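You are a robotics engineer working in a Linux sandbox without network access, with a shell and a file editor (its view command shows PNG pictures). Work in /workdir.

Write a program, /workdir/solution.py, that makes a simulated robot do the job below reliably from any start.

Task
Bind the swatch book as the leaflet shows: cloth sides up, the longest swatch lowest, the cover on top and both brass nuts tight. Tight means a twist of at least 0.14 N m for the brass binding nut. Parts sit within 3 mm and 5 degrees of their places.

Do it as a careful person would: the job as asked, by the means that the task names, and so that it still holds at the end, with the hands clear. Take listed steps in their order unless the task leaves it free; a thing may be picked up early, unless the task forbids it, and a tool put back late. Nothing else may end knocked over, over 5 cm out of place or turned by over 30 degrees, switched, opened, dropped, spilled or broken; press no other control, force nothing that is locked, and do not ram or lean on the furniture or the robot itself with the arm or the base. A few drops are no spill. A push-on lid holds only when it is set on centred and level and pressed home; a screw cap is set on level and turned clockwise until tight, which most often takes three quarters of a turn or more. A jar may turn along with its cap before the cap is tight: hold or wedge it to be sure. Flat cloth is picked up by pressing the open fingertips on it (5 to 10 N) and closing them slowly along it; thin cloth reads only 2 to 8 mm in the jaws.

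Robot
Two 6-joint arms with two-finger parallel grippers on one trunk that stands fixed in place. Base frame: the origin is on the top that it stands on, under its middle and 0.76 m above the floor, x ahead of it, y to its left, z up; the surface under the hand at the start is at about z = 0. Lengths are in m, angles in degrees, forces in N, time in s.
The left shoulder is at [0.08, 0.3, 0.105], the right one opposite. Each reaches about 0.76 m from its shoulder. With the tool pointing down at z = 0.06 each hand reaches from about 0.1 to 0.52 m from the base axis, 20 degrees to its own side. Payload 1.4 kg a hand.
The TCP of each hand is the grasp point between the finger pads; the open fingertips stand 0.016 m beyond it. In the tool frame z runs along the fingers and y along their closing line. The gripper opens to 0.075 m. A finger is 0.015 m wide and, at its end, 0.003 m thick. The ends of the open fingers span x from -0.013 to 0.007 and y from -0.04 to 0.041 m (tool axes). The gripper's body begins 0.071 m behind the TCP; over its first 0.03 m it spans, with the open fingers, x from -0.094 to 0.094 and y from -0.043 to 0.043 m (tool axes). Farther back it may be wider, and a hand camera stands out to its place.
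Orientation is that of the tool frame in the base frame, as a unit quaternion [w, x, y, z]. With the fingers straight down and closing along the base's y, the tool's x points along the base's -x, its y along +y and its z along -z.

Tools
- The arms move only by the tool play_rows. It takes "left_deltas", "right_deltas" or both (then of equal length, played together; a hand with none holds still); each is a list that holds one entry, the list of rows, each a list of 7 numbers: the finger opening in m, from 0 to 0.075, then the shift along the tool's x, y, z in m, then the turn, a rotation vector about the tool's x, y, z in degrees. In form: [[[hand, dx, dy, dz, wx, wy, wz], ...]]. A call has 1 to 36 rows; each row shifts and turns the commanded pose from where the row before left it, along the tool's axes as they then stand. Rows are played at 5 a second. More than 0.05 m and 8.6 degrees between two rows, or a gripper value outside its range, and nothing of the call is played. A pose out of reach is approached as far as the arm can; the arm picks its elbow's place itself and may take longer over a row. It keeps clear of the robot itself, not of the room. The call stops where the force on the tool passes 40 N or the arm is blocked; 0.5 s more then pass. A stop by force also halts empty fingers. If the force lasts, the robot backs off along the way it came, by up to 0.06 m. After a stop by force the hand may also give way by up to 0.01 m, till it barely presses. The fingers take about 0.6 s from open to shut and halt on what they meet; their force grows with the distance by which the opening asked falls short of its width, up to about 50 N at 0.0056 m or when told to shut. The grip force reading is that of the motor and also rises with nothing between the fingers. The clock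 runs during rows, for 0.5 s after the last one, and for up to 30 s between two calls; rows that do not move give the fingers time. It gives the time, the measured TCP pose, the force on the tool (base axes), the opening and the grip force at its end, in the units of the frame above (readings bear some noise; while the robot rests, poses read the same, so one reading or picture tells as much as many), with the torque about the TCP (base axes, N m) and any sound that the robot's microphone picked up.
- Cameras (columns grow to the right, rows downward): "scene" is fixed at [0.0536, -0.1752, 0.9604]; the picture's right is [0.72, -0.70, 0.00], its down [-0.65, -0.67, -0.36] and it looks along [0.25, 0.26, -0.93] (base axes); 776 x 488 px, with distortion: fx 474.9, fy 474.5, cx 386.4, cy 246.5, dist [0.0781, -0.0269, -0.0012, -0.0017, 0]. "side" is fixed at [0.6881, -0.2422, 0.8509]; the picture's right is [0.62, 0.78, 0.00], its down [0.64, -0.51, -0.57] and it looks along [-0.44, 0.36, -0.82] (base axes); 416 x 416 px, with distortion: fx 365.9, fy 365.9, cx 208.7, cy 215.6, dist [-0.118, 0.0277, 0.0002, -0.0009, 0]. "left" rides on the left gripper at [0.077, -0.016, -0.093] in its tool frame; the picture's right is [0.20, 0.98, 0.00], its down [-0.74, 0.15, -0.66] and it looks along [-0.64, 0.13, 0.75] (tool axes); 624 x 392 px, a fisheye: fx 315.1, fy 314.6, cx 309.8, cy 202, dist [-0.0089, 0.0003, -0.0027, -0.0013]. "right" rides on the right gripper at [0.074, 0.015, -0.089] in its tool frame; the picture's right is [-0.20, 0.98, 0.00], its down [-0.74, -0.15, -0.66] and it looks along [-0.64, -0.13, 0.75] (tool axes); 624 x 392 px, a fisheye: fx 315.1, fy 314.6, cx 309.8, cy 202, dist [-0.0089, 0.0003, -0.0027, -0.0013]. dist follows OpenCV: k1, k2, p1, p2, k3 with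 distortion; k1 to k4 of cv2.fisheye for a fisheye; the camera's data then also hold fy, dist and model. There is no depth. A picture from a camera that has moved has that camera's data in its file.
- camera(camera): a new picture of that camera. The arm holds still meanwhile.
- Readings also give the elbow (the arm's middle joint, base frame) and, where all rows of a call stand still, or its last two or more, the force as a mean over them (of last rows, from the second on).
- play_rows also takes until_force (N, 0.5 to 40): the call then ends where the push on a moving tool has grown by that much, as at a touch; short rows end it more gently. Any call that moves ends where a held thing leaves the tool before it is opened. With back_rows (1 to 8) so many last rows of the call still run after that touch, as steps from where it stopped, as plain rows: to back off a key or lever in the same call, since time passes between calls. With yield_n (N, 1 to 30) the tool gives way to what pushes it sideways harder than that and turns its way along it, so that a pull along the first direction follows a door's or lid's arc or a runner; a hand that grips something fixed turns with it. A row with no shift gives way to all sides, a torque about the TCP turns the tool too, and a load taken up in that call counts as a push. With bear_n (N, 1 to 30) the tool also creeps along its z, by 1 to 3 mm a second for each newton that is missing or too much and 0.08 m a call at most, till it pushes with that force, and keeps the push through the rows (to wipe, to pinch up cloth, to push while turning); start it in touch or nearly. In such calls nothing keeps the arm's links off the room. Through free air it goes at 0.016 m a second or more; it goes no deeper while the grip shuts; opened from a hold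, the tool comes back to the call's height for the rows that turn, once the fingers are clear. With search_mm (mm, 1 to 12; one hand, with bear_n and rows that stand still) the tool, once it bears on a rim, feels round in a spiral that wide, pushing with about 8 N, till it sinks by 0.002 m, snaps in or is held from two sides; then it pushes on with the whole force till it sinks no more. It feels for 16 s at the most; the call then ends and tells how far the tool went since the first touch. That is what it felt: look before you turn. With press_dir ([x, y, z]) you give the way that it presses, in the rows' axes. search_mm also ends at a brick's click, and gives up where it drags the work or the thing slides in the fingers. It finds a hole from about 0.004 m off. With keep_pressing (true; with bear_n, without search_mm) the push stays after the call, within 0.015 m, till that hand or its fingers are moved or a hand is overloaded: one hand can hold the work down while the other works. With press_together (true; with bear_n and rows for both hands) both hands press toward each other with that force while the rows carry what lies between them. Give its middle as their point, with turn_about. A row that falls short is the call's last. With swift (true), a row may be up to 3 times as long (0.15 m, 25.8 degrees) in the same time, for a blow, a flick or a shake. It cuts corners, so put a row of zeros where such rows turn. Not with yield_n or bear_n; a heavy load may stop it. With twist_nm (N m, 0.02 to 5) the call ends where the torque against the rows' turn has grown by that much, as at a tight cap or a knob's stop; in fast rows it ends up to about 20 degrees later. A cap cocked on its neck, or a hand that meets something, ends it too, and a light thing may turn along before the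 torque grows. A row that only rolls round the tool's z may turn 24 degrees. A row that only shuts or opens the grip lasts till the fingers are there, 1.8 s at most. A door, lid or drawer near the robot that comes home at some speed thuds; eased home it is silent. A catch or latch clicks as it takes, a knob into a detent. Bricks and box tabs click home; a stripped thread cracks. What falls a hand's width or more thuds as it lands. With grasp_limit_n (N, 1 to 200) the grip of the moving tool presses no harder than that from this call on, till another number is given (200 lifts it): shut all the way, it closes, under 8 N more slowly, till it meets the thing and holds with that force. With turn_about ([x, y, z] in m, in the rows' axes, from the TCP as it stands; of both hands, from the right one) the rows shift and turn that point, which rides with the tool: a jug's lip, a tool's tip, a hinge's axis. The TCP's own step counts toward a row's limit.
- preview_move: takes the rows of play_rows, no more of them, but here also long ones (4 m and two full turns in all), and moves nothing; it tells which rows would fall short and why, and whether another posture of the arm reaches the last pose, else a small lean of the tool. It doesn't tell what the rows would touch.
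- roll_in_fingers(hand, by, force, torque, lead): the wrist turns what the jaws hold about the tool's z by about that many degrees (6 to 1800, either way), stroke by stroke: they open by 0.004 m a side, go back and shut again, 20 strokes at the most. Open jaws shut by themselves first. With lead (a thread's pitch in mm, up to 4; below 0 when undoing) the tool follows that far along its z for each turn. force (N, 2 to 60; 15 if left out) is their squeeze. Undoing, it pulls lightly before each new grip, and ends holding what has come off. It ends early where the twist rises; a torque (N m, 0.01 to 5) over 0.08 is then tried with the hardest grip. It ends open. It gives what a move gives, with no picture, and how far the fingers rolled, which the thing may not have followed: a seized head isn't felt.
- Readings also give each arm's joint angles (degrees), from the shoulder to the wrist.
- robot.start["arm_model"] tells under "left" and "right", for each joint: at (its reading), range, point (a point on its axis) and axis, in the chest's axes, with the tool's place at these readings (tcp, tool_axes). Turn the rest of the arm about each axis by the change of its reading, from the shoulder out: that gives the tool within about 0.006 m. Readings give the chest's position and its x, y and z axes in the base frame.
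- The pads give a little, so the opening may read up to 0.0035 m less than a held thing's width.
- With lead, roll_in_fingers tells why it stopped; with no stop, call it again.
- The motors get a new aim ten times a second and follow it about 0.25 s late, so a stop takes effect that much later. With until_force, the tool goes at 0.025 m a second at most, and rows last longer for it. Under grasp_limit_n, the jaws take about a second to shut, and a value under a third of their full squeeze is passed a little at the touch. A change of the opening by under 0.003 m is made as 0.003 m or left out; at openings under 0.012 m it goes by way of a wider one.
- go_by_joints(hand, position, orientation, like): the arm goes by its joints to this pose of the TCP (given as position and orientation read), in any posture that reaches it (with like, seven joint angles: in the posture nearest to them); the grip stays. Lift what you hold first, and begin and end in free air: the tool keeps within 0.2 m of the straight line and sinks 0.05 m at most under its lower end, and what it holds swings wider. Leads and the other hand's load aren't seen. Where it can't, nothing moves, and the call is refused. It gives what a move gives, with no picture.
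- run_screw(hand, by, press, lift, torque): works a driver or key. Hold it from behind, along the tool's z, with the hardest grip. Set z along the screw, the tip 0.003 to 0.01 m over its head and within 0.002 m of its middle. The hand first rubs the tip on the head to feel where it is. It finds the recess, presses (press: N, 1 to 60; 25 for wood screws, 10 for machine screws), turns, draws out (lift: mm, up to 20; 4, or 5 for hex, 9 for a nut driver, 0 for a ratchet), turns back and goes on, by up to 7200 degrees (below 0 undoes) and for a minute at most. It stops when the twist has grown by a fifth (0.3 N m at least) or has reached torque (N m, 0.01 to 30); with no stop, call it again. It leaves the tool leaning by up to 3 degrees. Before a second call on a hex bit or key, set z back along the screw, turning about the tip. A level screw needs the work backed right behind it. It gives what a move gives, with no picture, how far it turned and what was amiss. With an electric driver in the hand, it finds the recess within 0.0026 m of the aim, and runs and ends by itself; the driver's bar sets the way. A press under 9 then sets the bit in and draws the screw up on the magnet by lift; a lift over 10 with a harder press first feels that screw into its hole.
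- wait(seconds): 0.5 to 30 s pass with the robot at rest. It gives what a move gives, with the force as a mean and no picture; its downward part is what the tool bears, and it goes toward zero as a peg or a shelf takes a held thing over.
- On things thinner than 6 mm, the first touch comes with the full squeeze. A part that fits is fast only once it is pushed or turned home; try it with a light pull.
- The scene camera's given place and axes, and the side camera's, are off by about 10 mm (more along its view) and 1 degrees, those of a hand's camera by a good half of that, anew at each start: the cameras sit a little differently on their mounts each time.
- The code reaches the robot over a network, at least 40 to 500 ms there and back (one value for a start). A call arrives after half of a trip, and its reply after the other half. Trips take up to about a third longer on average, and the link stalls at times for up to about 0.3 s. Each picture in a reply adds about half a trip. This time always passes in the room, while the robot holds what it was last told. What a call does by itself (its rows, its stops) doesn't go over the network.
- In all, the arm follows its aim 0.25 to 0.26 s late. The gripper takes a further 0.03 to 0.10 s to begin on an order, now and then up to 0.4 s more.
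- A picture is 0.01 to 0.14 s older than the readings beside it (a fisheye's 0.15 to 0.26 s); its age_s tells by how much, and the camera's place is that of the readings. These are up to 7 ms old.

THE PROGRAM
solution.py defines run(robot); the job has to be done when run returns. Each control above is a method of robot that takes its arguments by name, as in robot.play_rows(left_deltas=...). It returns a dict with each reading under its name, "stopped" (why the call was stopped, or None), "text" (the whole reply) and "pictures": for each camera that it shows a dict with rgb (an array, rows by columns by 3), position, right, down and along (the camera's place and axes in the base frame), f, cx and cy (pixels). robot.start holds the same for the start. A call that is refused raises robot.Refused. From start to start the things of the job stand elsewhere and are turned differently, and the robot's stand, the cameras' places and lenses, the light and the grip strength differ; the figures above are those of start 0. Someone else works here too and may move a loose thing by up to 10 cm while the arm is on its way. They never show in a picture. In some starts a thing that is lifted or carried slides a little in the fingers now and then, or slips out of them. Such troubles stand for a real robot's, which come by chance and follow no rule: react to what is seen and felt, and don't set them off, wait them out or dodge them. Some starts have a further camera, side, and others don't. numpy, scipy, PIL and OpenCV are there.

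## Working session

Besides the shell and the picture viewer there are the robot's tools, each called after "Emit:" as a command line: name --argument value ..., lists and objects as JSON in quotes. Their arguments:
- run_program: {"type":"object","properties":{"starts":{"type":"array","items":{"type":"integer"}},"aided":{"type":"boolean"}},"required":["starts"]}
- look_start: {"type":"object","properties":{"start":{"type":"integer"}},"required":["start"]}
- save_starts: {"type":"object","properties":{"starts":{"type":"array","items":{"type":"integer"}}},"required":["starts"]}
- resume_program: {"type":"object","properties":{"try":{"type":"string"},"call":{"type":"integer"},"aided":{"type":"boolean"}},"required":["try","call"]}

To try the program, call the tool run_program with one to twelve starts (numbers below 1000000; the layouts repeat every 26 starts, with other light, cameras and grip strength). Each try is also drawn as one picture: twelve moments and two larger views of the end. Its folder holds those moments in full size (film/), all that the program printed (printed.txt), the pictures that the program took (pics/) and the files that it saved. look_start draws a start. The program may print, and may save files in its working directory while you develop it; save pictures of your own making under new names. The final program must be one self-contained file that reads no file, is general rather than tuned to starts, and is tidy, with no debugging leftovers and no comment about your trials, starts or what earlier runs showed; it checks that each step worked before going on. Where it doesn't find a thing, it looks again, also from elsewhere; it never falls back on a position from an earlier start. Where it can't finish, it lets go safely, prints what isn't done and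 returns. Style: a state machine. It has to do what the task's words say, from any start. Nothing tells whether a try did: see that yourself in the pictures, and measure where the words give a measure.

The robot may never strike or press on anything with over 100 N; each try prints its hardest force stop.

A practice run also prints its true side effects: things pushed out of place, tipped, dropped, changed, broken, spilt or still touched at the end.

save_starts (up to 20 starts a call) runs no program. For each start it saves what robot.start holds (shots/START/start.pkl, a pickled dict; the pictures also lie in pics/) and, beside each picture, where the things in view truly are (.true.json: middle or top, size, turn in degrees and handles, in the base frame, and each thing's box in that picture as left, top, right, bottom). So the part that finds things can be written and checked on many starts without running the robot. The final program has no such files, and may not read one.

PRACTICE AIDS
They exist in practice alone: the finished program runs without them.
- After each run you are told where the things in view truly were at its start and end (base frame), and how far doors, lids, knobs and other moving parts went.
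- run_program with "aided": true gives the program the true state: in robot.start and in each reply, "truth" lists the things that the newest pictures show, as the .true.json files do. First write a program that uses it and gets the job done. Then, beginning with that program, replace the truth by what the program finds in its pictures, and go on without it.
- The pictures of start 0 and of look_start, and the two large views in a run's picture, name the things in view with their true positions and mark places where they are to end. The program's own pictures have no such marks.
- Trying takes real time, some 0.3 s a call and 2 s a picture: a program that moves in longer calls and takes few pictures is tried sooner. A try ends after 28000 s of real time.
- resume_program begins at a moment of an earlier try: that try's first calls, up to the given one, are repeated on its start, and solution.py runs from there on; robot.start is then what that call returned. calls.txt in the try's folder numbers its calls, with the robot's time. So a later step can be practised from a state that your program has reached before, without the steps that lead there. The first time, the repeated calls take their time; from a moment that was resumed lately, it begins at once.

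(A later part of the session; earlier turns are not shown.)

```bash
cd /workdir && cat src/e_parts.py
```

```text
# --------------------------------------------------------------------------------------------
# The parts, and how the hand takes them. A grip is the tool's pose in the part's frame.
# --------------------------------------------------------------------------------------------

def pinch(x, depth, yaw, pitch):
    """The grip that has the fingertips this deep below the part's top face."""
    return flat(x, 0, -depth, yaw) @ DOWNWARD @ turn(y=pitch) @ shift(z=-FINGERTIP)


def fingertip_height(tool):
    return carry(tool, FINGER_EDGES[:2])[:, 2].min()


class Room:
    """A map of how far each place on the bench is from the nearest of some points."""
    CELL = 3 * MM

    def __init__(self, points):
        self.map = np.ones([int((high - low) / self.CELL) for low, high in BENCH], np.uint8)
        self.map[self.cells(points)] = 0
        self.map = cv2.distanceTransform(self.map, cv2.DIST_L2, 5) * self.CELL

    def cells(self, points):
        return tuple(np.clip((points[..., axis] - low) / self.CELL, 0, self.map.shape[axis] - 1).astype(int)
                     for axis, (low, _) in enumerate(BENCH))

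    def around(self, points):
        return self.map[self.cells(points)].min(-1)


class Plate:
    """A swatch or the cover; `layer` counts up from the book's back."""
    width, height, gap, squeeze, size_doubt = WIDTH, THICKNESS, WIDE_OPEN, 25, 0.002
    levels, level_doubt = (THICKNESS, REST_TOP + THICKNESS), 4.5 * MM
    posts, bores, sink = (0, 1), HOLES, 3.2 * MM
    find = staticmethod(find_plates)

    def __init__(self, layer):
        self.length, is_cover = LENGTHS[layer], layer == len(LENGTHS) - 1
        self.name = "the cover" if is_cover else f"the swatch of {self.length / MM:.0f} mm"
        self.middle = SPINE + self.length / 2
        self.seat = shift(z=stack_top(layer + 1))
        self.outline = cover_outline if is_cover else partial(plate_outline, self.length)
        self.body = box_edges((SPINE, SPINE + self.length), (-WIDTH / 2, WIDTH / 2), (-THICKNESS, 0))
        self.footprint = patch((SPINE, SPINE + self.length), WIDTH / 2 + 12 * MM)

    def grips(self, frame, room):
        """Across the plate, from either end, with their costs: the best reach between the rest's rails."""
        deep = min(THICKNESS + 3 * MM, (frame @ shift(self.middle))[2, 3] + 0.5 * MM)
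        for offset, pitch, yaw in product((0, -0.03, 0.03, -0.05, 0.05), (0, -8, 8, -15, 15, -21, 21), (0, np.pi)):
            if abs(offset) < self.length / 2 - 0.012:
                depth = THICKNESS if abs(offset) == 0.03 else deep
                for roll in (0, -6, 6) if depth > THICKNESS + 2 * MM else (0,):
                    grip = turn(x=roll * DEG) @ pinch(self.middle + offset, depth, yaw, pitch * DEG)
                    yield frame, grip, abs(pitch) + 18 * bool(offset) - 20 * abs(offset) + 100 * bool(roll)

    def shows(self, fit):
        return (fit.count(*EDGES) > 35 and fit.share(*EDGES) > 0.7
                and max(fit.share("near", "far"), fit.share("hole 0", "hole 1")) > 0.7)


class Nut:
    """A binding nut, for the post with this index."""
    length, width, height, gap, squeeze, size_doubt = 0.0, 2 * NUT_RADIUS, NUT_HEIGHT, 40 * MM, 200, 0.025
    turning_gap, light_squeeze, ample_twist, least_twist = 35 * MM, 15, 0.22, 0.16
    levels, level_doubt = (stack_top(len(LENGTHS)) + NUT_HEIGHT, NUT_HEIGHT), 9 * MM
    middle, depth, bores, sink = 0.0, 10.5 * MM, (0.0,), 2.4 * MM
    find, outline = staticmethod(find_nuts), staticmethod(nut_outline)
    body = np.vstack([arc((0, 0, z), NUT_RADIUS, 16)[:, :3] for z in (-NUT_HEIGHT, 0)])
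    footprint, turning_grip = patch((-NUT_RADIUS, NUT_RADIUS), NUT_RADIUS), pinch(0, depth, 0, 0)

    def __init__(self, post):
        self.name = ("the first nut", "the second nut")[post]
        self.posts = (post,)
        self.seat = shift(HOLES[post], 0, stack_top(len(LENGTHS)) + NUT_HEIGHT)

    def grips(self, frame, room):
        """From all sides, with their costs: the best keep the fingers off other things."""
        fingers = np.array(list(product((-8 * MM, 4 * MM, 16 * MM), (-25 * MM, 25 * MM), [0])))
        for yaw in np.arange(0, 360, 15) * DEG:
            turned = flat(*frame[:3, 3], yaw)
            cramped = max(0.0, 15 * MM - room.around(carry(turned, fingers)))
            for pitch in (0, -10, 10, -20, 20, -30, 30):
                yield turned, pinch(0, self.depth, 0, pitch * DEG), abs(pitch) + 4 * cramped / MM + 3 * abs(np.cos(yaw))

    def stroke(self, arm, frame):
        """The yaws through which this arm can turn the nut with upright fingers."""
        yaws = sweep(arm, frame, inverse(self.turning_grip))
        if len(yaws) < 4:
            raise Setback("the arm cannot turn it")
        return yaws

    def shows(self, fit):
        return fit.share("rim") > 0.5 and fit.share("rim", "bore") > 0.55 and fit.count() > 35


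def view_of(arm, part, frame, grip):
    """The tool's pose, drawn back from a grip and kept off the arm's base, at which its camera sees the whole part."""
    back = np.sign(grip[0, 0]) * max(0.0, part.length / 2 - 0.04)
    off_middle = (grip @ shift(z=FINGERTIP))[0, 3] - part.middle
    view = frame @ shift(back - off_middle) @ grip @ shift(z=-0.07)
    outward = arm.outward(view)
    return shift(*outward * max(0.0, 0.14 / np.linalg.norm(outward) - 1)) @ view


def stretch(arm, tool):
    """How far a pose lies beyond the arm's easy reach."""
    return max(0.0, np.linalg.norm(arm.outward(tool)) - 0.45)


def centred(held):
    """The hold as it is once the fingers have squared the part up and pushed it to their middle."""
    across = held[:3, 1] * np.sign(held[1, 1])
    squared = PADS @ turn(*np.cross(across, (0, 1, 0))) @ inverse(PADS) @ held
    return shift(y=-squared[1, 3]) @ squared


def upright(held, most):
    """The hold as it would be if the part had swung no farther than this between the pads."""
    swing = np.arctan2(-held[0, 2], -held[2, 2])
    return PADS @ turn(y=np.clip(swing, -most, most) - swing) @ inverse(PADS) @ held


def sweep(arm, axis, held):
    """The yaws, clockwise, through which this arm can turn a nut on an axis without letting go."""
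    middle = np.arctan2(*arm.outward(axis)[1::-1])
    yaws = middle + np.arange(104, -105, -8) * DEG
    good = np.r_[0, [arm.reaches(flat(*axis[:3, 3], yaw) @ inverse(held)) for yaw in yaws], 0]
    first, last = max(np.flatnonzero(np.diff(good)).reshape(-1, 2), key=np.ptp, default=(0, 0))
    return yaws[first:last]


@dataclass
class Plan:
    """How to take a part: directly to its posts, or else to a stopover on the bench, for another grip."""
    arm: Arm
    frame: np.ndarray
    grip: np.ndarray
    direct: bool = True

    @property
    def tool(self):
        return self.frame @ self.grip

    def is_like(self, other):
        return (self.arm is other.arm and apart(self.frame, other.frame) < 0.045
                and angle_between(self.tool, other.tool) < 35 * DEG)
```

```bash
cd /workdir && sed -n 1,330p src/f_binder.py
```

```text
# --------------------------------------------------------------------------------------------
# The job, as a state machine: each state does one step, checks it and returns the next state
# --------------------------------------------------------------------------------------------

VIEWPOINTS = {"left": np.radians([(68, 8, 67, 85, 90, -25), (55, -10, 85, 85, 90, -40), (20, -20, 95, 85, 90, -70),
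                                  (-12, -20, 95, 85, 90, -100), (-40, -15, 90, 85, 90, -110),
                                  (-5, -20, 95, 85, 90, -10), (15, -20, 95, 85, 90, 90)]),
              "right": np.radians([(-55, -10, 85, 85, 90, 40), (-25, -20, 95, 85, 90, -90),
                                   (-10, -20, 95, 85, 90, 80)])}
VIEWPOINT_CHANGE = np.radians((-8, 5, -5, 0, 0, 7))
NUDGES = np.array([(0, 0), (0, 0), (-2.5, 0), (2.5, 0), (0, -2.5), (0, 2.5)]) * MM
WIGGLE = np.vstack([arc((0, 0, -5.5 * MM), 2.5 * MM, 10)[:, :3], (0, 0, -6.5 * MM)])
MOST_SETBACKS, MOST_STEPS = 8, 150


class Binder:
    def __init__(self, robot):
        self.robot = robot
        self.arms = {side: Arm(robot, side) for side in ("left", "right")}
        self.arm = self.arms["left"]
        self.todo = [Plate(layer) for layer in range(len(LENGTHS))] + [Nut(post) for post in (0, 1)]
        self.done = []
        self.spots, self.rests, self.failed = [], [], []
        self.posts_sight = self.plan = self.held = self.first_held = self.nut = None
        self.surveys = self.steps = self.setbacks = self.presses = self.turns = self.twists = 0
        self.at_book = False

    def run(self):
        state = self.prepare
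        while self.todo and self.setbacks <= MOST_SETBACKS and self.steps <= MOST_STEPS:
            self.steps += 1
            try:
                state = state()
            except (Setback, self.robot.Refused) as trouble:
                print(f"Setback with {self.part.name}: {trouble}")
                self.setbacks += 1
                self.failed += [self.plan] if self.plan else []
                state = self.recover
        self.finish()

    @property
    def part(self):
        return self.todo[0]

    @property
    def layers(self):
        return min(len(self.done), len(LENGTHS))

    def book(self, arm=None):
        """Where the book is, as this arm knows it: it has some play in the jig, so its posts tell best."""
        jig = (arm or self.arm).jig
        if self.posts_sight is None:
            return jig
        seer, joints, tips = self.posts_sight
        return jig @ levelled(inverse(seer.jig) @ seer.eye_at(joints) @ tips, 0)

    # Looking

    def other(self, arm):
        return next(other for other in self.arms.values() if other is not arm)

    def use(self, arm):
        """Make this the working arm, with the other one out of the way."""
        self.other(arm).park()
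        self.arm = arm

    def pictures_all_round(self):
        change = VIEWPOINT_CHANGE * (0, 1, -1)[self.surveys % 3]
        self.surveys += 1
        for side, postures in VIEWPOINTS.items():
            self.use(self.arms[side])
            yield from map(self.arm.look_from, postures + change)
        self.arm.park()
        for camera in {"scene", "side"} & set(self.robot.start["pictures"]):
            yield Picture(self.robot.camera(camera=camera)["pictures"][camera])

    def is_bound(self, spot, eye):
        """Whether a sight is that of the book itself."""
        if spot.length == 0:
            places = [self.book() @ part.seat for part in self.done[len(LENGTHS):]]
        elif spot.distance < NEAR and spot.mismatch(self.part) < 4 * MM:
            return apart(spot.frame, self.book()) < 5 * MM
        elif abs(np.sin(yaw_of(spot.frame) - yaw_of(self.book()))) < 0.2:
            places = [self.book() @ shift(x, 0, stack_top(self.layers)) for x in np.arange(-0.03, 0.13, 0.01)]
        else:
            places = []
        ray = (spot.frame - eye)[:3, 3] / spot.distance
        return any(np.linalg.norm(np.cross(ray, (place - eye)[:3, 3])) < 8 * MM + 0.025 * spot.distance
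                   and (spot.distance > NEAR or spot.frame[2, 3] < place[2, 3] + 20 * MM) for place in places)

    def notice(self, picture, finders, height=0.012):
        """Note the loose parts in a picture, after a setback also on the book; nearer sights overrule farther ones."""
        seen, heights = [], [height] + [stack_top(self.layers) + self.part.height] * (self.setbacks > 0)
        for spot in chain(*(find(picture, height) for find, height in product(finders, heights))):
            if spot.frame[0, 3] > LEAFLET_FOOT + 0.035 or self.is_bound(spot, picture.eye):
                continue
            same = [old for old in self.spots if (old.length == 0) == (spot.length == 0)
                    and apart(old.frame, spot.frame) < 0.015 + 0.04 * max(old.distance, spot.distance)]
            if not any(old in seen or (np.isnan(old.length), old.distance) < (np.isnan(spot.length), spot.distance)
                       for old in same):
                self.spots = [old for old in self.spots if old not in same] + [spot]
                seen.append(spot)
        return seen

    def forget(self, frame):
        self.spots = [spot for spot in self.spots
                      if apart(spot.frame, frame) > 0.03 or spot.mismatch(self.part) == np.inf]

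    def see_book(self, picture, parts):
        """Calibrate on the jig, then measure the posts of the book, which bears these parts."""
        arm, camera, layers = self.arm, inverse(picture.eye), min(len(parts), len(LENGTHS))
        hiding = [] if self.held is None else [carry(inverse(arm.mount) @ self.held, self.part.body)]
        bound = [carry(camera @ self.book() @ part.seat, part.body) for part in parts]
        doubt = spread(DEG, DEG, 4 * MM, 3 * MM)
        fit = picture.fit(jig_outline, camera @ arm.jig, doubt, 6, picture.without(*hiding, *bound))
        if fit.share() > 0.65 and fit.count() > 30:
            arm.learn(picture, fit)
        outline = partial(posts_outline, layers, range(len(parts) - layers, len(HOLES)))
        guess, mask = inverse(picture.eye) @ self.book(), picture.without(*hiding, *bound[layers:])
        starts = guess, picture.best_shift(outline, guess, LEVEL, 4 * MM, 0.5 * MM, mask)
        fit = picture.best_fit(outline, guess, spread(0.1 * DEG, DEG, 2 * MM, 0.2 * MM), 3, starts, mask)
        if fit.share() > 0.65 and min(fit.count(f"post {post}") for post in self.part.posts) > 14:
            self.posts_sight = arm, picture.joints, fit.in_camera @ shift(z=POST_TOP)

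    def measure_held(self, picture):
        """Measure how the part lies in the fingers, for it may have slid or swung; tell whether it shows."""
        arm, part = self.arm, self.part
        mask = picture.clear if isinstance(part, Plate) else picture.lens
        guess, pads = inverse(arm.mount) @ self.held, inverse(self.held) @ PADS
        lever = adjoint(pads)
        doubt = lever @ np.diag(np.square([1.5 * DEG, 20 * DEG, 1.5 * DEG, 15 * MM, 1.5 * MM, 15 * MM])) @ lever.T
        swung = [guess @ pads @ turn(y=swing * DEG) @ inverse(pads) for swing in (0, -7, 7, -15, 15, -25, 25)]
        starts = [picture.best_shift(part.outline, start, pads[:3, [0, 2]].T, 12 * MM, MM, mask) for start in swung]
        fit = max((picture.fit(part.outline, guess, doubt, 4, mask, start) for start in [guess] + starts),
                  key=lambda fit: fit.score * (1 - 0.45 * angle_between(fit.in_camera, guess)))
        if part.shows(fit):
            expected = inverse(arm.mount) @ self.first_held
            slide = np.linalg.norm((fit.in_camera - expected)[:3, 3])
            mostly_down = spread(1, 1, 0.5 * MM + 0.1 * slide, 0.5 * MM + slide)
            self.held = arm.mount @ fit.drawn_to(expected, mostly_down, part.size_doubt)
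        return part.shows(fit)

    def see_held(self):
        picture = self.arm.look()
        if not (self.is_holding() and self.measure_held(picture)):
            raise Setback("it is not in the fingers as it should be")
        return picture

    def see_nut(self, height_doubt):
        """Measure the nut on its post; tell whether it is there."""
        picture, part = self.arm.look(), self.part
        to_go = max(0.0, THREAD_TURNS - self.turns) * THREAD_PITCH
        expected = inverse(picture.eye) @ self.book() @ part.seat @ shift(z=to_go)
        starts = [expected @ shift(z=height) for height in np.arange(-4, 9, 2) * MM]
        starts += [picture.best_shift(part.outline, start, LEVEL, 6 * MM, MM, picture.lens) for start in starts[::2]]
        doubt = spread(DEG, 0.1 * DEG, 2 * MM, 2 * MM)
        fits = [picture.fit(part.outline, start, doubt, 5, picture.lens) for start in starts]
        fit = max(fits, key=attrgetter("score"))
        nut = picture.eye @ fit.drawn_to(expected, spread(1, 1, 1.2 * MM, height_doubt), part.size_doubt)
        self.nut = levelled(nut, nut[2, 3])
        return part.shows(fit) and apart(nut, self.book() @ part.seat) < 8 * MM

    def is_holding(self):
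        return self.arm.jaws == 0 and abs(self.arm.opening - self.part.width) < 5 * MM

    # Planning

    def room(self, apart_from=None):
        """The room between what is known to stand on the bench, save the part at this frame."""
        points = [carry(self.arm.jig @ shift(JIG_MIDDLE), patch((-0.125, 0.125), 0.043)), *self.rests,
                  patch((-0.06, 0.06), 0.06), patch((LEAFLET_FOOT + 0.01, LEAFLET_FOOT + 0.02), 0.6)]
        points += [arm.points[0] + patch((-0.06, 0.04), 0.1) for arm in self.arms.values()]
        points += [spot.footprint() for spot in self.spots
                   if apart_from is None or apart(spot.frame, apart_from) > 10 * MM]
        return Room(np.vstack(points))

    def is_clear(self, arm, *goals):
        """Whether the robot itself, with the other arm parked, lets the hand go to these poses and a little beyond."""
        other, outward = self.other(arm), arm.outward(goals[-1])
        beyond = shift(*4 * MM * unit(outward) * np.sign(np.linalg.norm(outward) - 0.25))
        away = [] if other.is_parked else other.sketch(other.FOLDED, other.parked)
        there = arm.sketch(*(arm.posture(beyond @ goal)[0] for goal in goals), short_rows=18)
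        rows = {f"{other.side}_deltas": [away + [[other.jaws] + [0] * 6] * len(there)],
                f"{arm.side}_deltas": [[[arm.jaws] + [0] * 6] * len(away) + there]}
        return "would meet" not in self.robot.preview_move(**rows)["text"]

    def entry(self, arm, held, margin):
        """Where the part is when it just touches the tips of its posts; None if the arm cannot work there."""
        part = self.part
        seat = self.book(arm) @ part.seat
        off_middle = abs(inverse(held)[0, 3] - part.middle)
        if not arm.jig_sights or tilt_of(held @ DOWNWARD) > 26 * DEG or off_middle > 22 * MM:
            return None
        if isinstance(part, Nut) and len(sweep(arm, seat, inverse(part.turning_grip))) < 20:
            return None
        for yaw in sweep(arm, seat, held)[:-8] if isinstance(part, Nut) else [yaw_of(seat)]:
            entry = flat(*seat[:2, 3], POST_TOP + part.height, yaw)
            stations = levelled(entry, seat[2, 3]), shift(z=0.03) @ entry
            if arm.reaches(*(station @ inverse(held) for station in stations), margin=margin):
                return entry
        return None

    def plans(self, frame, room, kept=None):
        """All ways to take the part from this place, the best first. A cost of 1 is a degree of lean."""
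        plans = []
        for (turned, grip, cost), arm in product(self.part.grips(frame, room), self.arms.values()):
            plan = Plan(arm, turned, grip)
            cost += 2.5 * arm.overreach(plan.tool) / MM + 0.25 * stretch(arm, plan.tool) / MM
            cost += 3 * (arm is not self.arm) + 30 * (kept is not None and not plan.is_like(kept))
            cost += 55 * max(0, sum(map(plan.is_like, self.failed)) - 1)
            plans += [(cost + 0.25 * stretch(arm, arm.jig @ self.part.seat @ grip) / MM, plan),
                      (cost + 50, replace(plan, direct=False))]
        return [plan for _, plan in sorted(plans, key=itemgetter(0))]

    def works(self, plan):
        arm, tool = plan.arm, plan.tool
        stations = view_of(arm, self.part, plan.frame, plan.grip), shift(z=0.035) @ tool, tool, shift(z=0.075) @ tool
        return (arm.reaches(*stations) and not (plan.direct and self.entry(arm, inverse(plan.grip), 4 * DEG) is None)
                and self.is_clear(arm, *stations))

    def free_places(self, room):
        """Where the part could lie on the bench, first with much room, near the jig and in line with it."""
        part, jig, places = self.part, self.arm.jig, []
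        middles = np.array(list(product(np.arange(0.12, 0.47, 0.015), np.arange(-0.1, 0.4, 0.02), [0])))
        for yaw in np.arange(-165, 181, 15) * DEG:
            turned = flat(0, 0, part.height, yaw_of(jig) + yaw) @ shift(-part.middle)
            rooms = np.minimum(room.around(middles[:, None] + carry(turned, part.footprint)), 35 * MM)
            costs = 0.05 * np.linalg.norm(middles - jig[:3, 3], axis=1) + 0.005 * abs(yaw) - rooms
            places += [(costs[index], shift(*middles[index]) @ turned) for index in np.flatnonzero(rooms > 10 * MM)]
        return [place for _, place in sorted(places, key=itemgetter(0))]

    def stopovers(self, arm, held, handy):
        """The free places where this arm can set the part down; from handy ones the next grip can bind it."""
        room = self.room()
        for place in self.free_places(room):
            stations = shift(z=0.08) @ place @ inverse(held), place @ inverse(held)
            if not arm.overreach(stations[1]) and arm.reaches(*stations):
                onward = [plan for plan in self.plans(place, room) if plan.direct][:20]
                if (not handy or any(map(self.works, onward))) and self.is_clear(arm, *stations):
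                    yield place

    def plan_for(self, frame, kept=None):
        """The best plan that works; at a pinch, one that only gets the part to another place."""
        detours = []
        for plan in self.plans(frame, self.room(frame), kept):
            if (plan.direct or not any(map(plan.is_like, detours))) and self.works(plan):
                if plan.direct or next(self.stopovers(plan.arm, inverse(plan.grip), True), None) is not None:
                    return plan
                detours.append(plan)
        if not detours:
            self.forget(frame)
            raise Setback("no arm can take it from where it lies")
        return detours[0]

    # States: getting ready

    def prepare(self):
        for arm in self.arms.values():
            if not arm.learn_mount(arm.picture_from(self.robot.start["pictures"][arm.side])):
                arm.swing(arm.FOLDED)
                arm.learn_mount(arm.look())
        return self.locate_jig

    def locate_jig(self):
        left, right = self.arms.values()
        for picture in chain([Picture(self.robot.start["pictures"]["scene"])], self.pictures_all_round()):
            if fit := find_jig(picture):
                self.calibrate_on_jig(left, levelled(picture.eye @ fit.in_camera, 0))
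                if left.jig_sights:
                    self.calibrate_on_jig(right, left.jig)
                    return self.survey
        raise Setback("the jig is not to be seen")

    def calibrate_on_jig(self, arm, guess):
        """Look at the jig from three sides."""
        self.use(arm)
        if not arm.jig_sights:
            arm.first_jig = guess
        for yaw in (0, 35, -35, 180, 145, 215):
            middle = arm.jig @ flat(JIG_MIDDLE, 0, 0, yaw * DEG) @ DOWNWARD
            views = [lifted(middle @ turn(y=pitch * DEG) @ shift(0.08, 0, -0.11)) for pitch in (0, -12, -24, 12)]
            postures = [arm.posture(view) for view in views if arm.jig_sights < 3 and arm.reaches(view)]
            if postures:
                picture = arm.look_from(max(postures, key=lambda posture: min(posture[1], 8 * DEG))[0])
                if fit := find_jig(picture):
                    arm.learn(picture, fit)

    def survey(self):
        """Look all round: at first for the whole kit, later only for the part that is missing."""
        self.spots = [replace(spot, distance=FAR) for spot in self.spots if self.setbacks <= MOST_SETBACKS / 2]
        from_scratch = not self.spots
        for picture in self.pictures_all_round():
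            self.notice(picture, (find_plates, find_nuts))
            found = any(spot.mismatch(self.part) < 6 * MM for spot in self.spots)
            if found and (not from_scratch or sum(np.isfinite(spot.length) for spot in self.spots) >= len(self.todo)):
                break
        if all(spot.mismatch(self.part) == np.inf for spot in self.spots):
            raise Setback("it is not to be seen")
        return self.choose

    # States: fetching a part

    def choose(self):
        spot = min(self.spots, key=lambda spot: spot.mismatch(self.part) + 0.01 * spot.distance, default=None)
        if spot is None or spot.mismatch(self.part) == np.inf:
            return self.survey
        height_tells = spot.distance < NEAR or spot.frame[2, 3] > 0.045
        self.plan = self.plan_for(spot.frame if height_tells else levelled(spot.frame, self.part.levels[-1]))
        return self.approach

    def approach(self):
        """Look at the part from close by: it may be another one, or have been moved."""
        part, plan, arm = self.part, self.plan, self.plan.arm
        self.use(arm)
        arm.jaws = part.gap
        arm.swing_to(view_of(arm, part, plan.frame, plan.grip))
        picture = arm.look()
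        self.forget(plan.frame)
        seen = self.notice(picture, [part.find], max(0.012, plan.frame[2, 3] - 0.004))
        alike = [spot for spot in seen if spot.mismatch(part) < 6 * MM]
        if not alike:
            raise Setback("it is not where it was seen")
        spot = min(alike, key=lambda spot: apart(spot.frame, plan.frame))
        if apart(spot.frame, plan.frame) > 0.04:
            return self.choose
        spot.frame = self.measure(picture, spot.frame, ROUGHLY)
        if isinstance(part, Nut) and apart(spot.frame, self.book() @ part.seat) < NUT_RADIUS:
            self.forget(spot.frame)
            self.at_book = True
            raise Setback("it is on its post already")
```

```bash
cd /workdir && sed -n 330,640p src/f_binder.py
```

```text
            raise Setback("it is on its post already")
        self.plan = self.plan_for(spot.frame, plan)
        return self.grasp if self.plan.is_like(plan) else self.approach

    def measure(self, picture, frame, doubt):
        """The part's pose from a near picture; one that lies level also calibrates the arm."""
        part, guess = self.part, inverse(picture.eye) @ frame
        starts = guess, picture.best_shift(part.outline, guess, LEVEL, 8 * MM, MM)
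        fit = picture.best_fit(part.outline, guess, doubt, 5, starts)
        if not part.shows(fit):
            raise Setback("it is no longer under the hand")
        frame = picture.eye @ fit.in_camera
        level = min(part.levels, key=lambda level: abs(level - frame[2, 3]))
        if self.arm.jig_sights and abs(level - frame[2, 3]) < part.level_doubt and tilt_of(frame) < 7 * DEG:
            if isinstance(part, Plate):
                self.arm.learn(picture, fit, level)
            expected = inverse(picture.eye) @ levelled(frame, level)
            frame = picture.eye @ fit.drawn_to(expected, spread(1, 1, 1, MM), part.size_doubt)
            if abs(level - frame[2, 3]) < 3 * MM and (isinstance(part, Nut) or tilt_of(frame) < 3 * DEG):
                frame = levelled(frame, (level + frame[2, 3]) / 2)
        return frame

    def grasp(self):
        arm, part, plan = self.arm, self.part, self.plan
        above, close = (arm.posture(shift(z=height) @ plan.tool)[0] for height in (0.035, 0.018))
        arm.travel(arm.curve(arm.joints, above) + [close], 2)
        frame = self.measure(arm.look(), plan.frame, spread(DEG, DEG, 4 * MM, 2 * MM))
        arm.glide(shift(z=0.012) @ frame @ plan.grip, frame @ plan.grip, step=4 * MM)
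        self.forget(frame)
        arm.set_jaws(0.0, grasp_limit_n=part.squeeze)
        if not self.is_holding():
            raise Setback("the fingers did not close on it")
        self.held = self.first_held = centred(inverse(arm.tool) @ frame)
        if isinstance(part, Plate) and frame[2, 3] > REST_TOP:
            self.rests.append(carry(frame @ shift(part.middle), patch((-0.04, 0.04), 0.042)))
        arm.glide(shift(z=0.01) @ arm.tool, lifted(arm.tool), step=0.015)
        return self.line_up if plan.direct else self.set_down

    def set_down(self):
        """Put the part on a free place of the bench, or else back where it lay, to be taken anew."""
        arm, part = self.arm, self.part
        self.at_book = False
        self.measure_held(arm.look())
        held = upright(self.held, 22 * DEG)
        place = next(chain(self.stopovers(arm, held, True), self.stopovers(arm, held, False), [self.plan.frame]))
        arm.swing_to(shift(z=0.075) @ place @ inverse(held))
        self.measure_held(arm.look())
        self.lower_and_let_go(place, place[2, 3] - part.height)
        arm.rise(0.02)
        self.notice(arm.look(), [part.find])
        if all(spot.mismatch(part) > 6 * MM or apart(spot.frame, place) > 0.03 for spot in self.spots):
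            self.spots.append(Spot(part.length, place, 0.2))
        return self.choose

    def lower_and_let_go(self, place, floor):
        """Lower the part onto its place, or as near as the fingertips allow above this height."""
        arm = self.arm
        tool = place @ inverse(upright(self.held, 26 * DEG))
        tool = shift(z=max(0.0, floor - fingertip_height(tool))) @ tool
        arm.glide(blend(tool, arm.tool, 0.25), step=6 * MM, hold=0)
        arm.glide(tool, step=3 * MM)
        arm.set_jaws(self.part.width + 12 * MM)
        self.held = None

    # States: binding it

    def line_up(self):
        """Carry the part to beside its posts, where the camera sees past it, and measure both."""
        arm, part = self.arm, self.part
        picture = self.see_held()
        entry = self.over_posts((0, 0)) @ self.held
        mask = picture.without(carry(inverse(arm.mount) @ self.held, part.body))
        around = np.array([(-5, 0), (5, 0), (0, -5), (0, 5)]) * MM
        posts = np.array([(HOLES[post] + x, y, POST_TOP - depth)
                          for post, (x, y), depth in product(part.posts, around, (10 * MM, 0))])

        def worth(offset):
            eye = beside(offset) @ arm.mount
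            in_view = picture.sample(mask, picture.project(carry(inverse(eye) @ self.book(), posts)), cv2.INTER_NEAREST)
            slant = apart(eye, entry) / (eye[2, 3] - POST_TOP)
            return in_view.mean() - 3 * np.hypot(*offset) - 0.2 * slant

        def beside(offset, height=14 * MM):
            return entry @ shift(*offset, height) @ inverse(self.held)

        def way_in(offset):
            """In line with the way on to the posts, so that the joints' play is the same in both places."""
            return beside(1.3 * offset, 29 * MM), beside(offset, 20 * MM), beside(offset)

        offsets = map(np.array, product(np.arange(-0.06, 0.031, 0.015), np.arange(-0.06, 0.061, 0.01)))
        ways = map(way_in, sorted(offsets, key=worth, reverse=True))
        first, *rest = next((way for way in ways if arm.reaches(*way)), way_in(np.zeros(2)))
        arm.swing_to(first)
        self.at_book = True
        arm.glide(*rest, step=8 * MM, hold=2)
        self.see_book(self.see_held(), self.done)
        return self.thread

    def over_posts(self, nudge):
        """The tool's pose at which the part, nudged sideways, just touches the tips of its posts."""
        entry = self.entry(self.arm, self.held, 1.5 * DEG)
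        if entry is None:
            raise Setback("it has slid too far in the fingers")
        return entry @ shift(*nudge) @ inverse(self.held)

    def is_threaded(self):
        self.see_held()
        part, frame = self.part, self.arm.tool @ self.held
        bores = carry(frame, [(x, 0, -part.height) for x in part.bores])
        return bores[:, 2].max() < POST_TOP - part.sink and apart(frame, self.book() @ part.seat) < 5 * MM

    def thread(self):
        """Lower the part over the tips of its posts, wiggling it if need be, until they have entered it."""
        arm = self.arm
        for nudge in NUDGES:
            tool = self.over_posts(nudge)
            arm.glide(shift(z=10 * MM) @ tool, shift(z=4 * MM) @ tool, step=8 * MM)
            self.see_book(self.see_held(), self.done)
            tool = self.over_posts(nudge)
            arm.settle(shift(z=3 * MM) @ tool)
            for points in ([WIGGLE[-1]], WIGGLE):
                arm.glide(*(shift(*point) @ tool for point in points), step=1.7 * MM, hold=2)
                if self.is_threaded():
                    return self.lay_down if isinstance(self.part, Plate) else self.start_nut
            arm.glide(shift(z=12 * MM) @ arm.tool, step=4 * MM)
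        raise Setback("it does not go onto the posts")

    def lay_down(self):
        self.lower_and_let_go(self.book() @ self.part.seat, stack_top(self.layers) + 0.5 * MM)
        return self.inspect

    def view_book(self, grip):
        """Draw the open hand back from the book and take a picture of the part's place."""
        arm, part = self.arm, self.part
        arm.jaws = part.gap
        view = view_of(arm, part, self.book() @ part.seat, grip)
        arm.glide(shift(z=max(0.0, view[2, 3] - arm.tool[2, 3])) @ arm.tool, view, hold=2)
        return arm.look()

    def lies_flat(self, picture):
        """Whether the plate shows at its place, with its cloth ending where it should; a press adds to the proof."""
        part, guess = self.part, inverse(picture.eye) @ self.book() @ self.part.seat
        starts = [guess] + [picture.best_shift(part.outline, guess @ turn(z=yaw * DEG), LEVEL, 1.5 * MM, 0.5 * MM)
                            for yaw in (0, -1.5, 1.5)]
        fit = picture.best_fit(part.outline, guess, spread(0.3 * DEG, 1.2 * DEG, 0.8 * MM, 0.4 * MM), 3, starts)
        error = inverse(guess) @ fit.in_camera
        rise = np.abs(carry(error, part.body) - part.body)[:, 2].max()
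        length = Face(picture, fit.in_camera).cloth_end(19, 24) - SPINE
        return (np.hypot(*error[:2, 3]) < 3 * MM and rise < 2.5 * MM and fit.share("near", "far") > 0.4
                and abs(length - part.length) < (2.6 + 0.7 * self.presses) * MM
                and fit.share("hole 0", "hole 1") > 0.35 - 0.1 * self.presses)

    def inspect(self):
        part = self.part
        picture = self.view_book(self.plan.grip)
        self.see_book(picture, self.done + [part])
        if self.lies_flat(picture):
            return self.tick_off()
        loose = self.notice(picture, [find_plates], stack_top(self.layers) + 5 * MM)
        if self.presses >= 2 or any(spot.mismatch(part) < 6 * MM for spot in loose):
            self.at_book = False
            raise Setback("it is not in its place")
        return self.press

    def press(self):
        """Push a plate that hangs on the posts down, with a fingertip on either side of them."""
        arm = self.arm
        self.presses += 1
        tool = self.book() @ self.part.seat @ shift(-self.part.middle, 0, 0) @ self.plan.grip
        tool = shift(z=self.part.seat[2, 3] + MM - fingertip_height(tool)) @ tool
        arm.jaws = 32 * MM
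        arm.glide(shift(z=POST_TOP - self.part.seat[2, 3] + 15 * MM) @ tool)
        arm.follow(arm.straight(tool, step=4 * MM), until_force=12)
        arm.glide(shift(z=POST_TOP - self.part.seat[2, 3] + 15 * MM) @ tool)
        return self.inspect

    def tick_off(self):
        self.done.append(self.todo.pop(0))
        self.steps = self.setbacks = self.presses = self.turns = self.twists = 0
        self.at_book, self.plan, self.failed = False, None, []
        return self.choose

    # States: screwing a nut on

    def turn_nut(self, step, **options):
        """Shut the fingers on the nut and turn it clockwise as far as the wrist goes."""
        arm, held = self.arm, inverse(self.arm.tool) @ self.nut
        held[1, 3] = 0
        yaws = sweep(arm, self.nut, held)
        room = wrapped(yaw_of(self.nut) - yaws.mean()) + np.ptp(yaws) / 2 if len(yaws) else 0
        if room < 20 * DEG:
            raise Setback("the arm cannot turn it")
        angles = np.linspace(0, room, int(np.ceil(room / step)) + 1)[1:]
        tools = [self.nut @ flat(0, 0, -0.5 * MM - THREAD_PITCH * angle / (2 * np.pi), -angle) @ inverse(held)
                 for angle in angles]
        arm.jaws, roll = 0.0, arm.joints[-1]
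        arm.follow(arm.straight(*tools, angle=step + DEG), 1, **options)
        self.turns += abs(arm.joints[-1] - roll) / (2 * np.pi)
        self.nut = arm.tool @ held
        if not self.is_holding():
            raise Setback("the fingers did not close on it")

    def start_nut(self):
        nut, self.held, self.turns = self.arm.tool @ self.held, None, 0
        self.nut = levelled(nut, nut[2, 3])
        self.turn_nut(8 * DEG, grasp_limit_n=30)
        return self.wind_back

    def wind_back(self):
        """Let go of the nut and turn the wrist back round it."""
        arm, part = self.arm, self.part
        if arm.stopped:
            arm.let_go(part.turning_gap)
        nut = levelled(self.nut, max(self.nut[2, 3], part.seat[2, 3]))
        grip, yaws = part.turning_grip, part.stroke(arm, nut)
        first = yaws.mean() + wrapped(yaw_of(arm.tool @ inverse(grip)) - yaws.mean())
        steps = np.linspace(first, yaws[0], int(abs(yaws[0] - first) / (18 * DEG)) + 2)
        path = arm.straight(*(flat(*nut[:3, 3], yaw) @ grip for yaw in steps), angle=19 * DEG)
        arm.jaws = part.turning_gap
        if not arm.follow(path, 2, swift=True):
            raise Setback("the open fingers were stopped beside it")
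        arm.retrim(path[-1])
        if not self.see_nut(1.2 * MM):
            raise Setback("it is not on its post")
        self.nut = flat(*self.nut[:3, 3], yaw_of(arm.tool @ inverse(grip)))
        return self.run_down if self.turns < THREAD_TURNS - 1 else self.tighten

    def run_down(self):
        """A quick stroke, with a grip so light that it slips rather than forces the thread."""
        self.turn_nut(16 * DEG, grasp_limit_n=self.part.light_squeeze, swift=True)
        return self.wind_back

    def tighten(self):
        """Slow strokes with a firm grip, until two in a row have ended because the twist rose enough."""
        arm, part = self.arm, self.part
        if self.turns > 2.5 * THREAD_TURNS:
            self.turns = THREAD_TURNS - 2
            raise Setback("it does not get tight")
        twist_nm = part.ample_twist if self.turns < 1.6 * THREAD_TURNS else part.least_twist
        self.turn_nut(6 * DEG, grasp_limit_n=part.squeeze, twist_nm=twist_nm)
        self.twists = self.twists + 1 if "torque" in (arm.reply["stopped"] or "") else 0
        return self.check_nut if self.twists >= 2 else self.wind_back

    def check_nut(self):
        """A tight nut must also be down on the cover."""
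        arm, part = self.arm, self.part
        arm.let_go(part.turning_gap)
        if not self.see_nut(10 * MM) or self.nut[2, 3] > part.seat[2, 3] + 3.5 * MM:
            raise Setback("it is stiff, but not down on the cover")
        arm.rise()
        return self.tick_off()

    def revisit_nut(self):
        """Look whether the nut has stayed on its post, and if so bring the fingers round it again."""
        arm, part = self.arm, self.part
        grip, yaws = part.turning_grip, part.stroke(arm, self.book() @ part.seat)
        arm.jaws = part.turning_gap
        for yaw in yaws[0], yaws[len(yaws) // 2]:
            arm.swing_to(shift(z=0.04) @ flat(*(self.book() @ part.seat)[:3, 3], yaw) @ grip)
            if self.see_nut(10 * MM):
                tool = flat(*self.nut[:3, 3], yaw) @ grip
                arm.glide(shift(z=0.015) @ tool, tool, step=5 * MM)
                return self.wind_back
        self.at_book = False
        return self.recover

    # States: ending

    def recover(self):
        """Get the hand free, and find out where the part is now."""
        arm = self.arm
        if self.held is not None and self.is_holding():
            arm.rise()
            return self.set_down
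        self.held = None
        arm.let_go(self.part.gap)
        arm.rise()
        if self.arms["right"].first_jig is None:
            return self.locate_jig
        if self.at_book:
            return self.inspect if isinstance(self.part, Plate) else self.revisit_nut
        self.notice(arm.look(), [self.part.find])
        return self.choose

    def finish(self):
        """Put down what the hand still holds, get both hands clear, and tell how far the job is."""
        arm, steps = self.arm, []
        if self.todo:
            steps += [arm.rise, self.set_down] if self.held is not None and self.is_holding() else []
            steps += [partial(arm.let_go, self.part.gap), arm.rise]
        for step in steps + [arm.park, self.other(arm).park]:
            try:
                step()
            except (Setback, self.robot.Refused) as trouble:
                print(f"While clearing the hands: {trouble}")
        print("Not done: " + ", ".join(part.name for part in self.todo) if self.todo else "The book is bound.")


def run(robot):
    Binder(robot).run()
```

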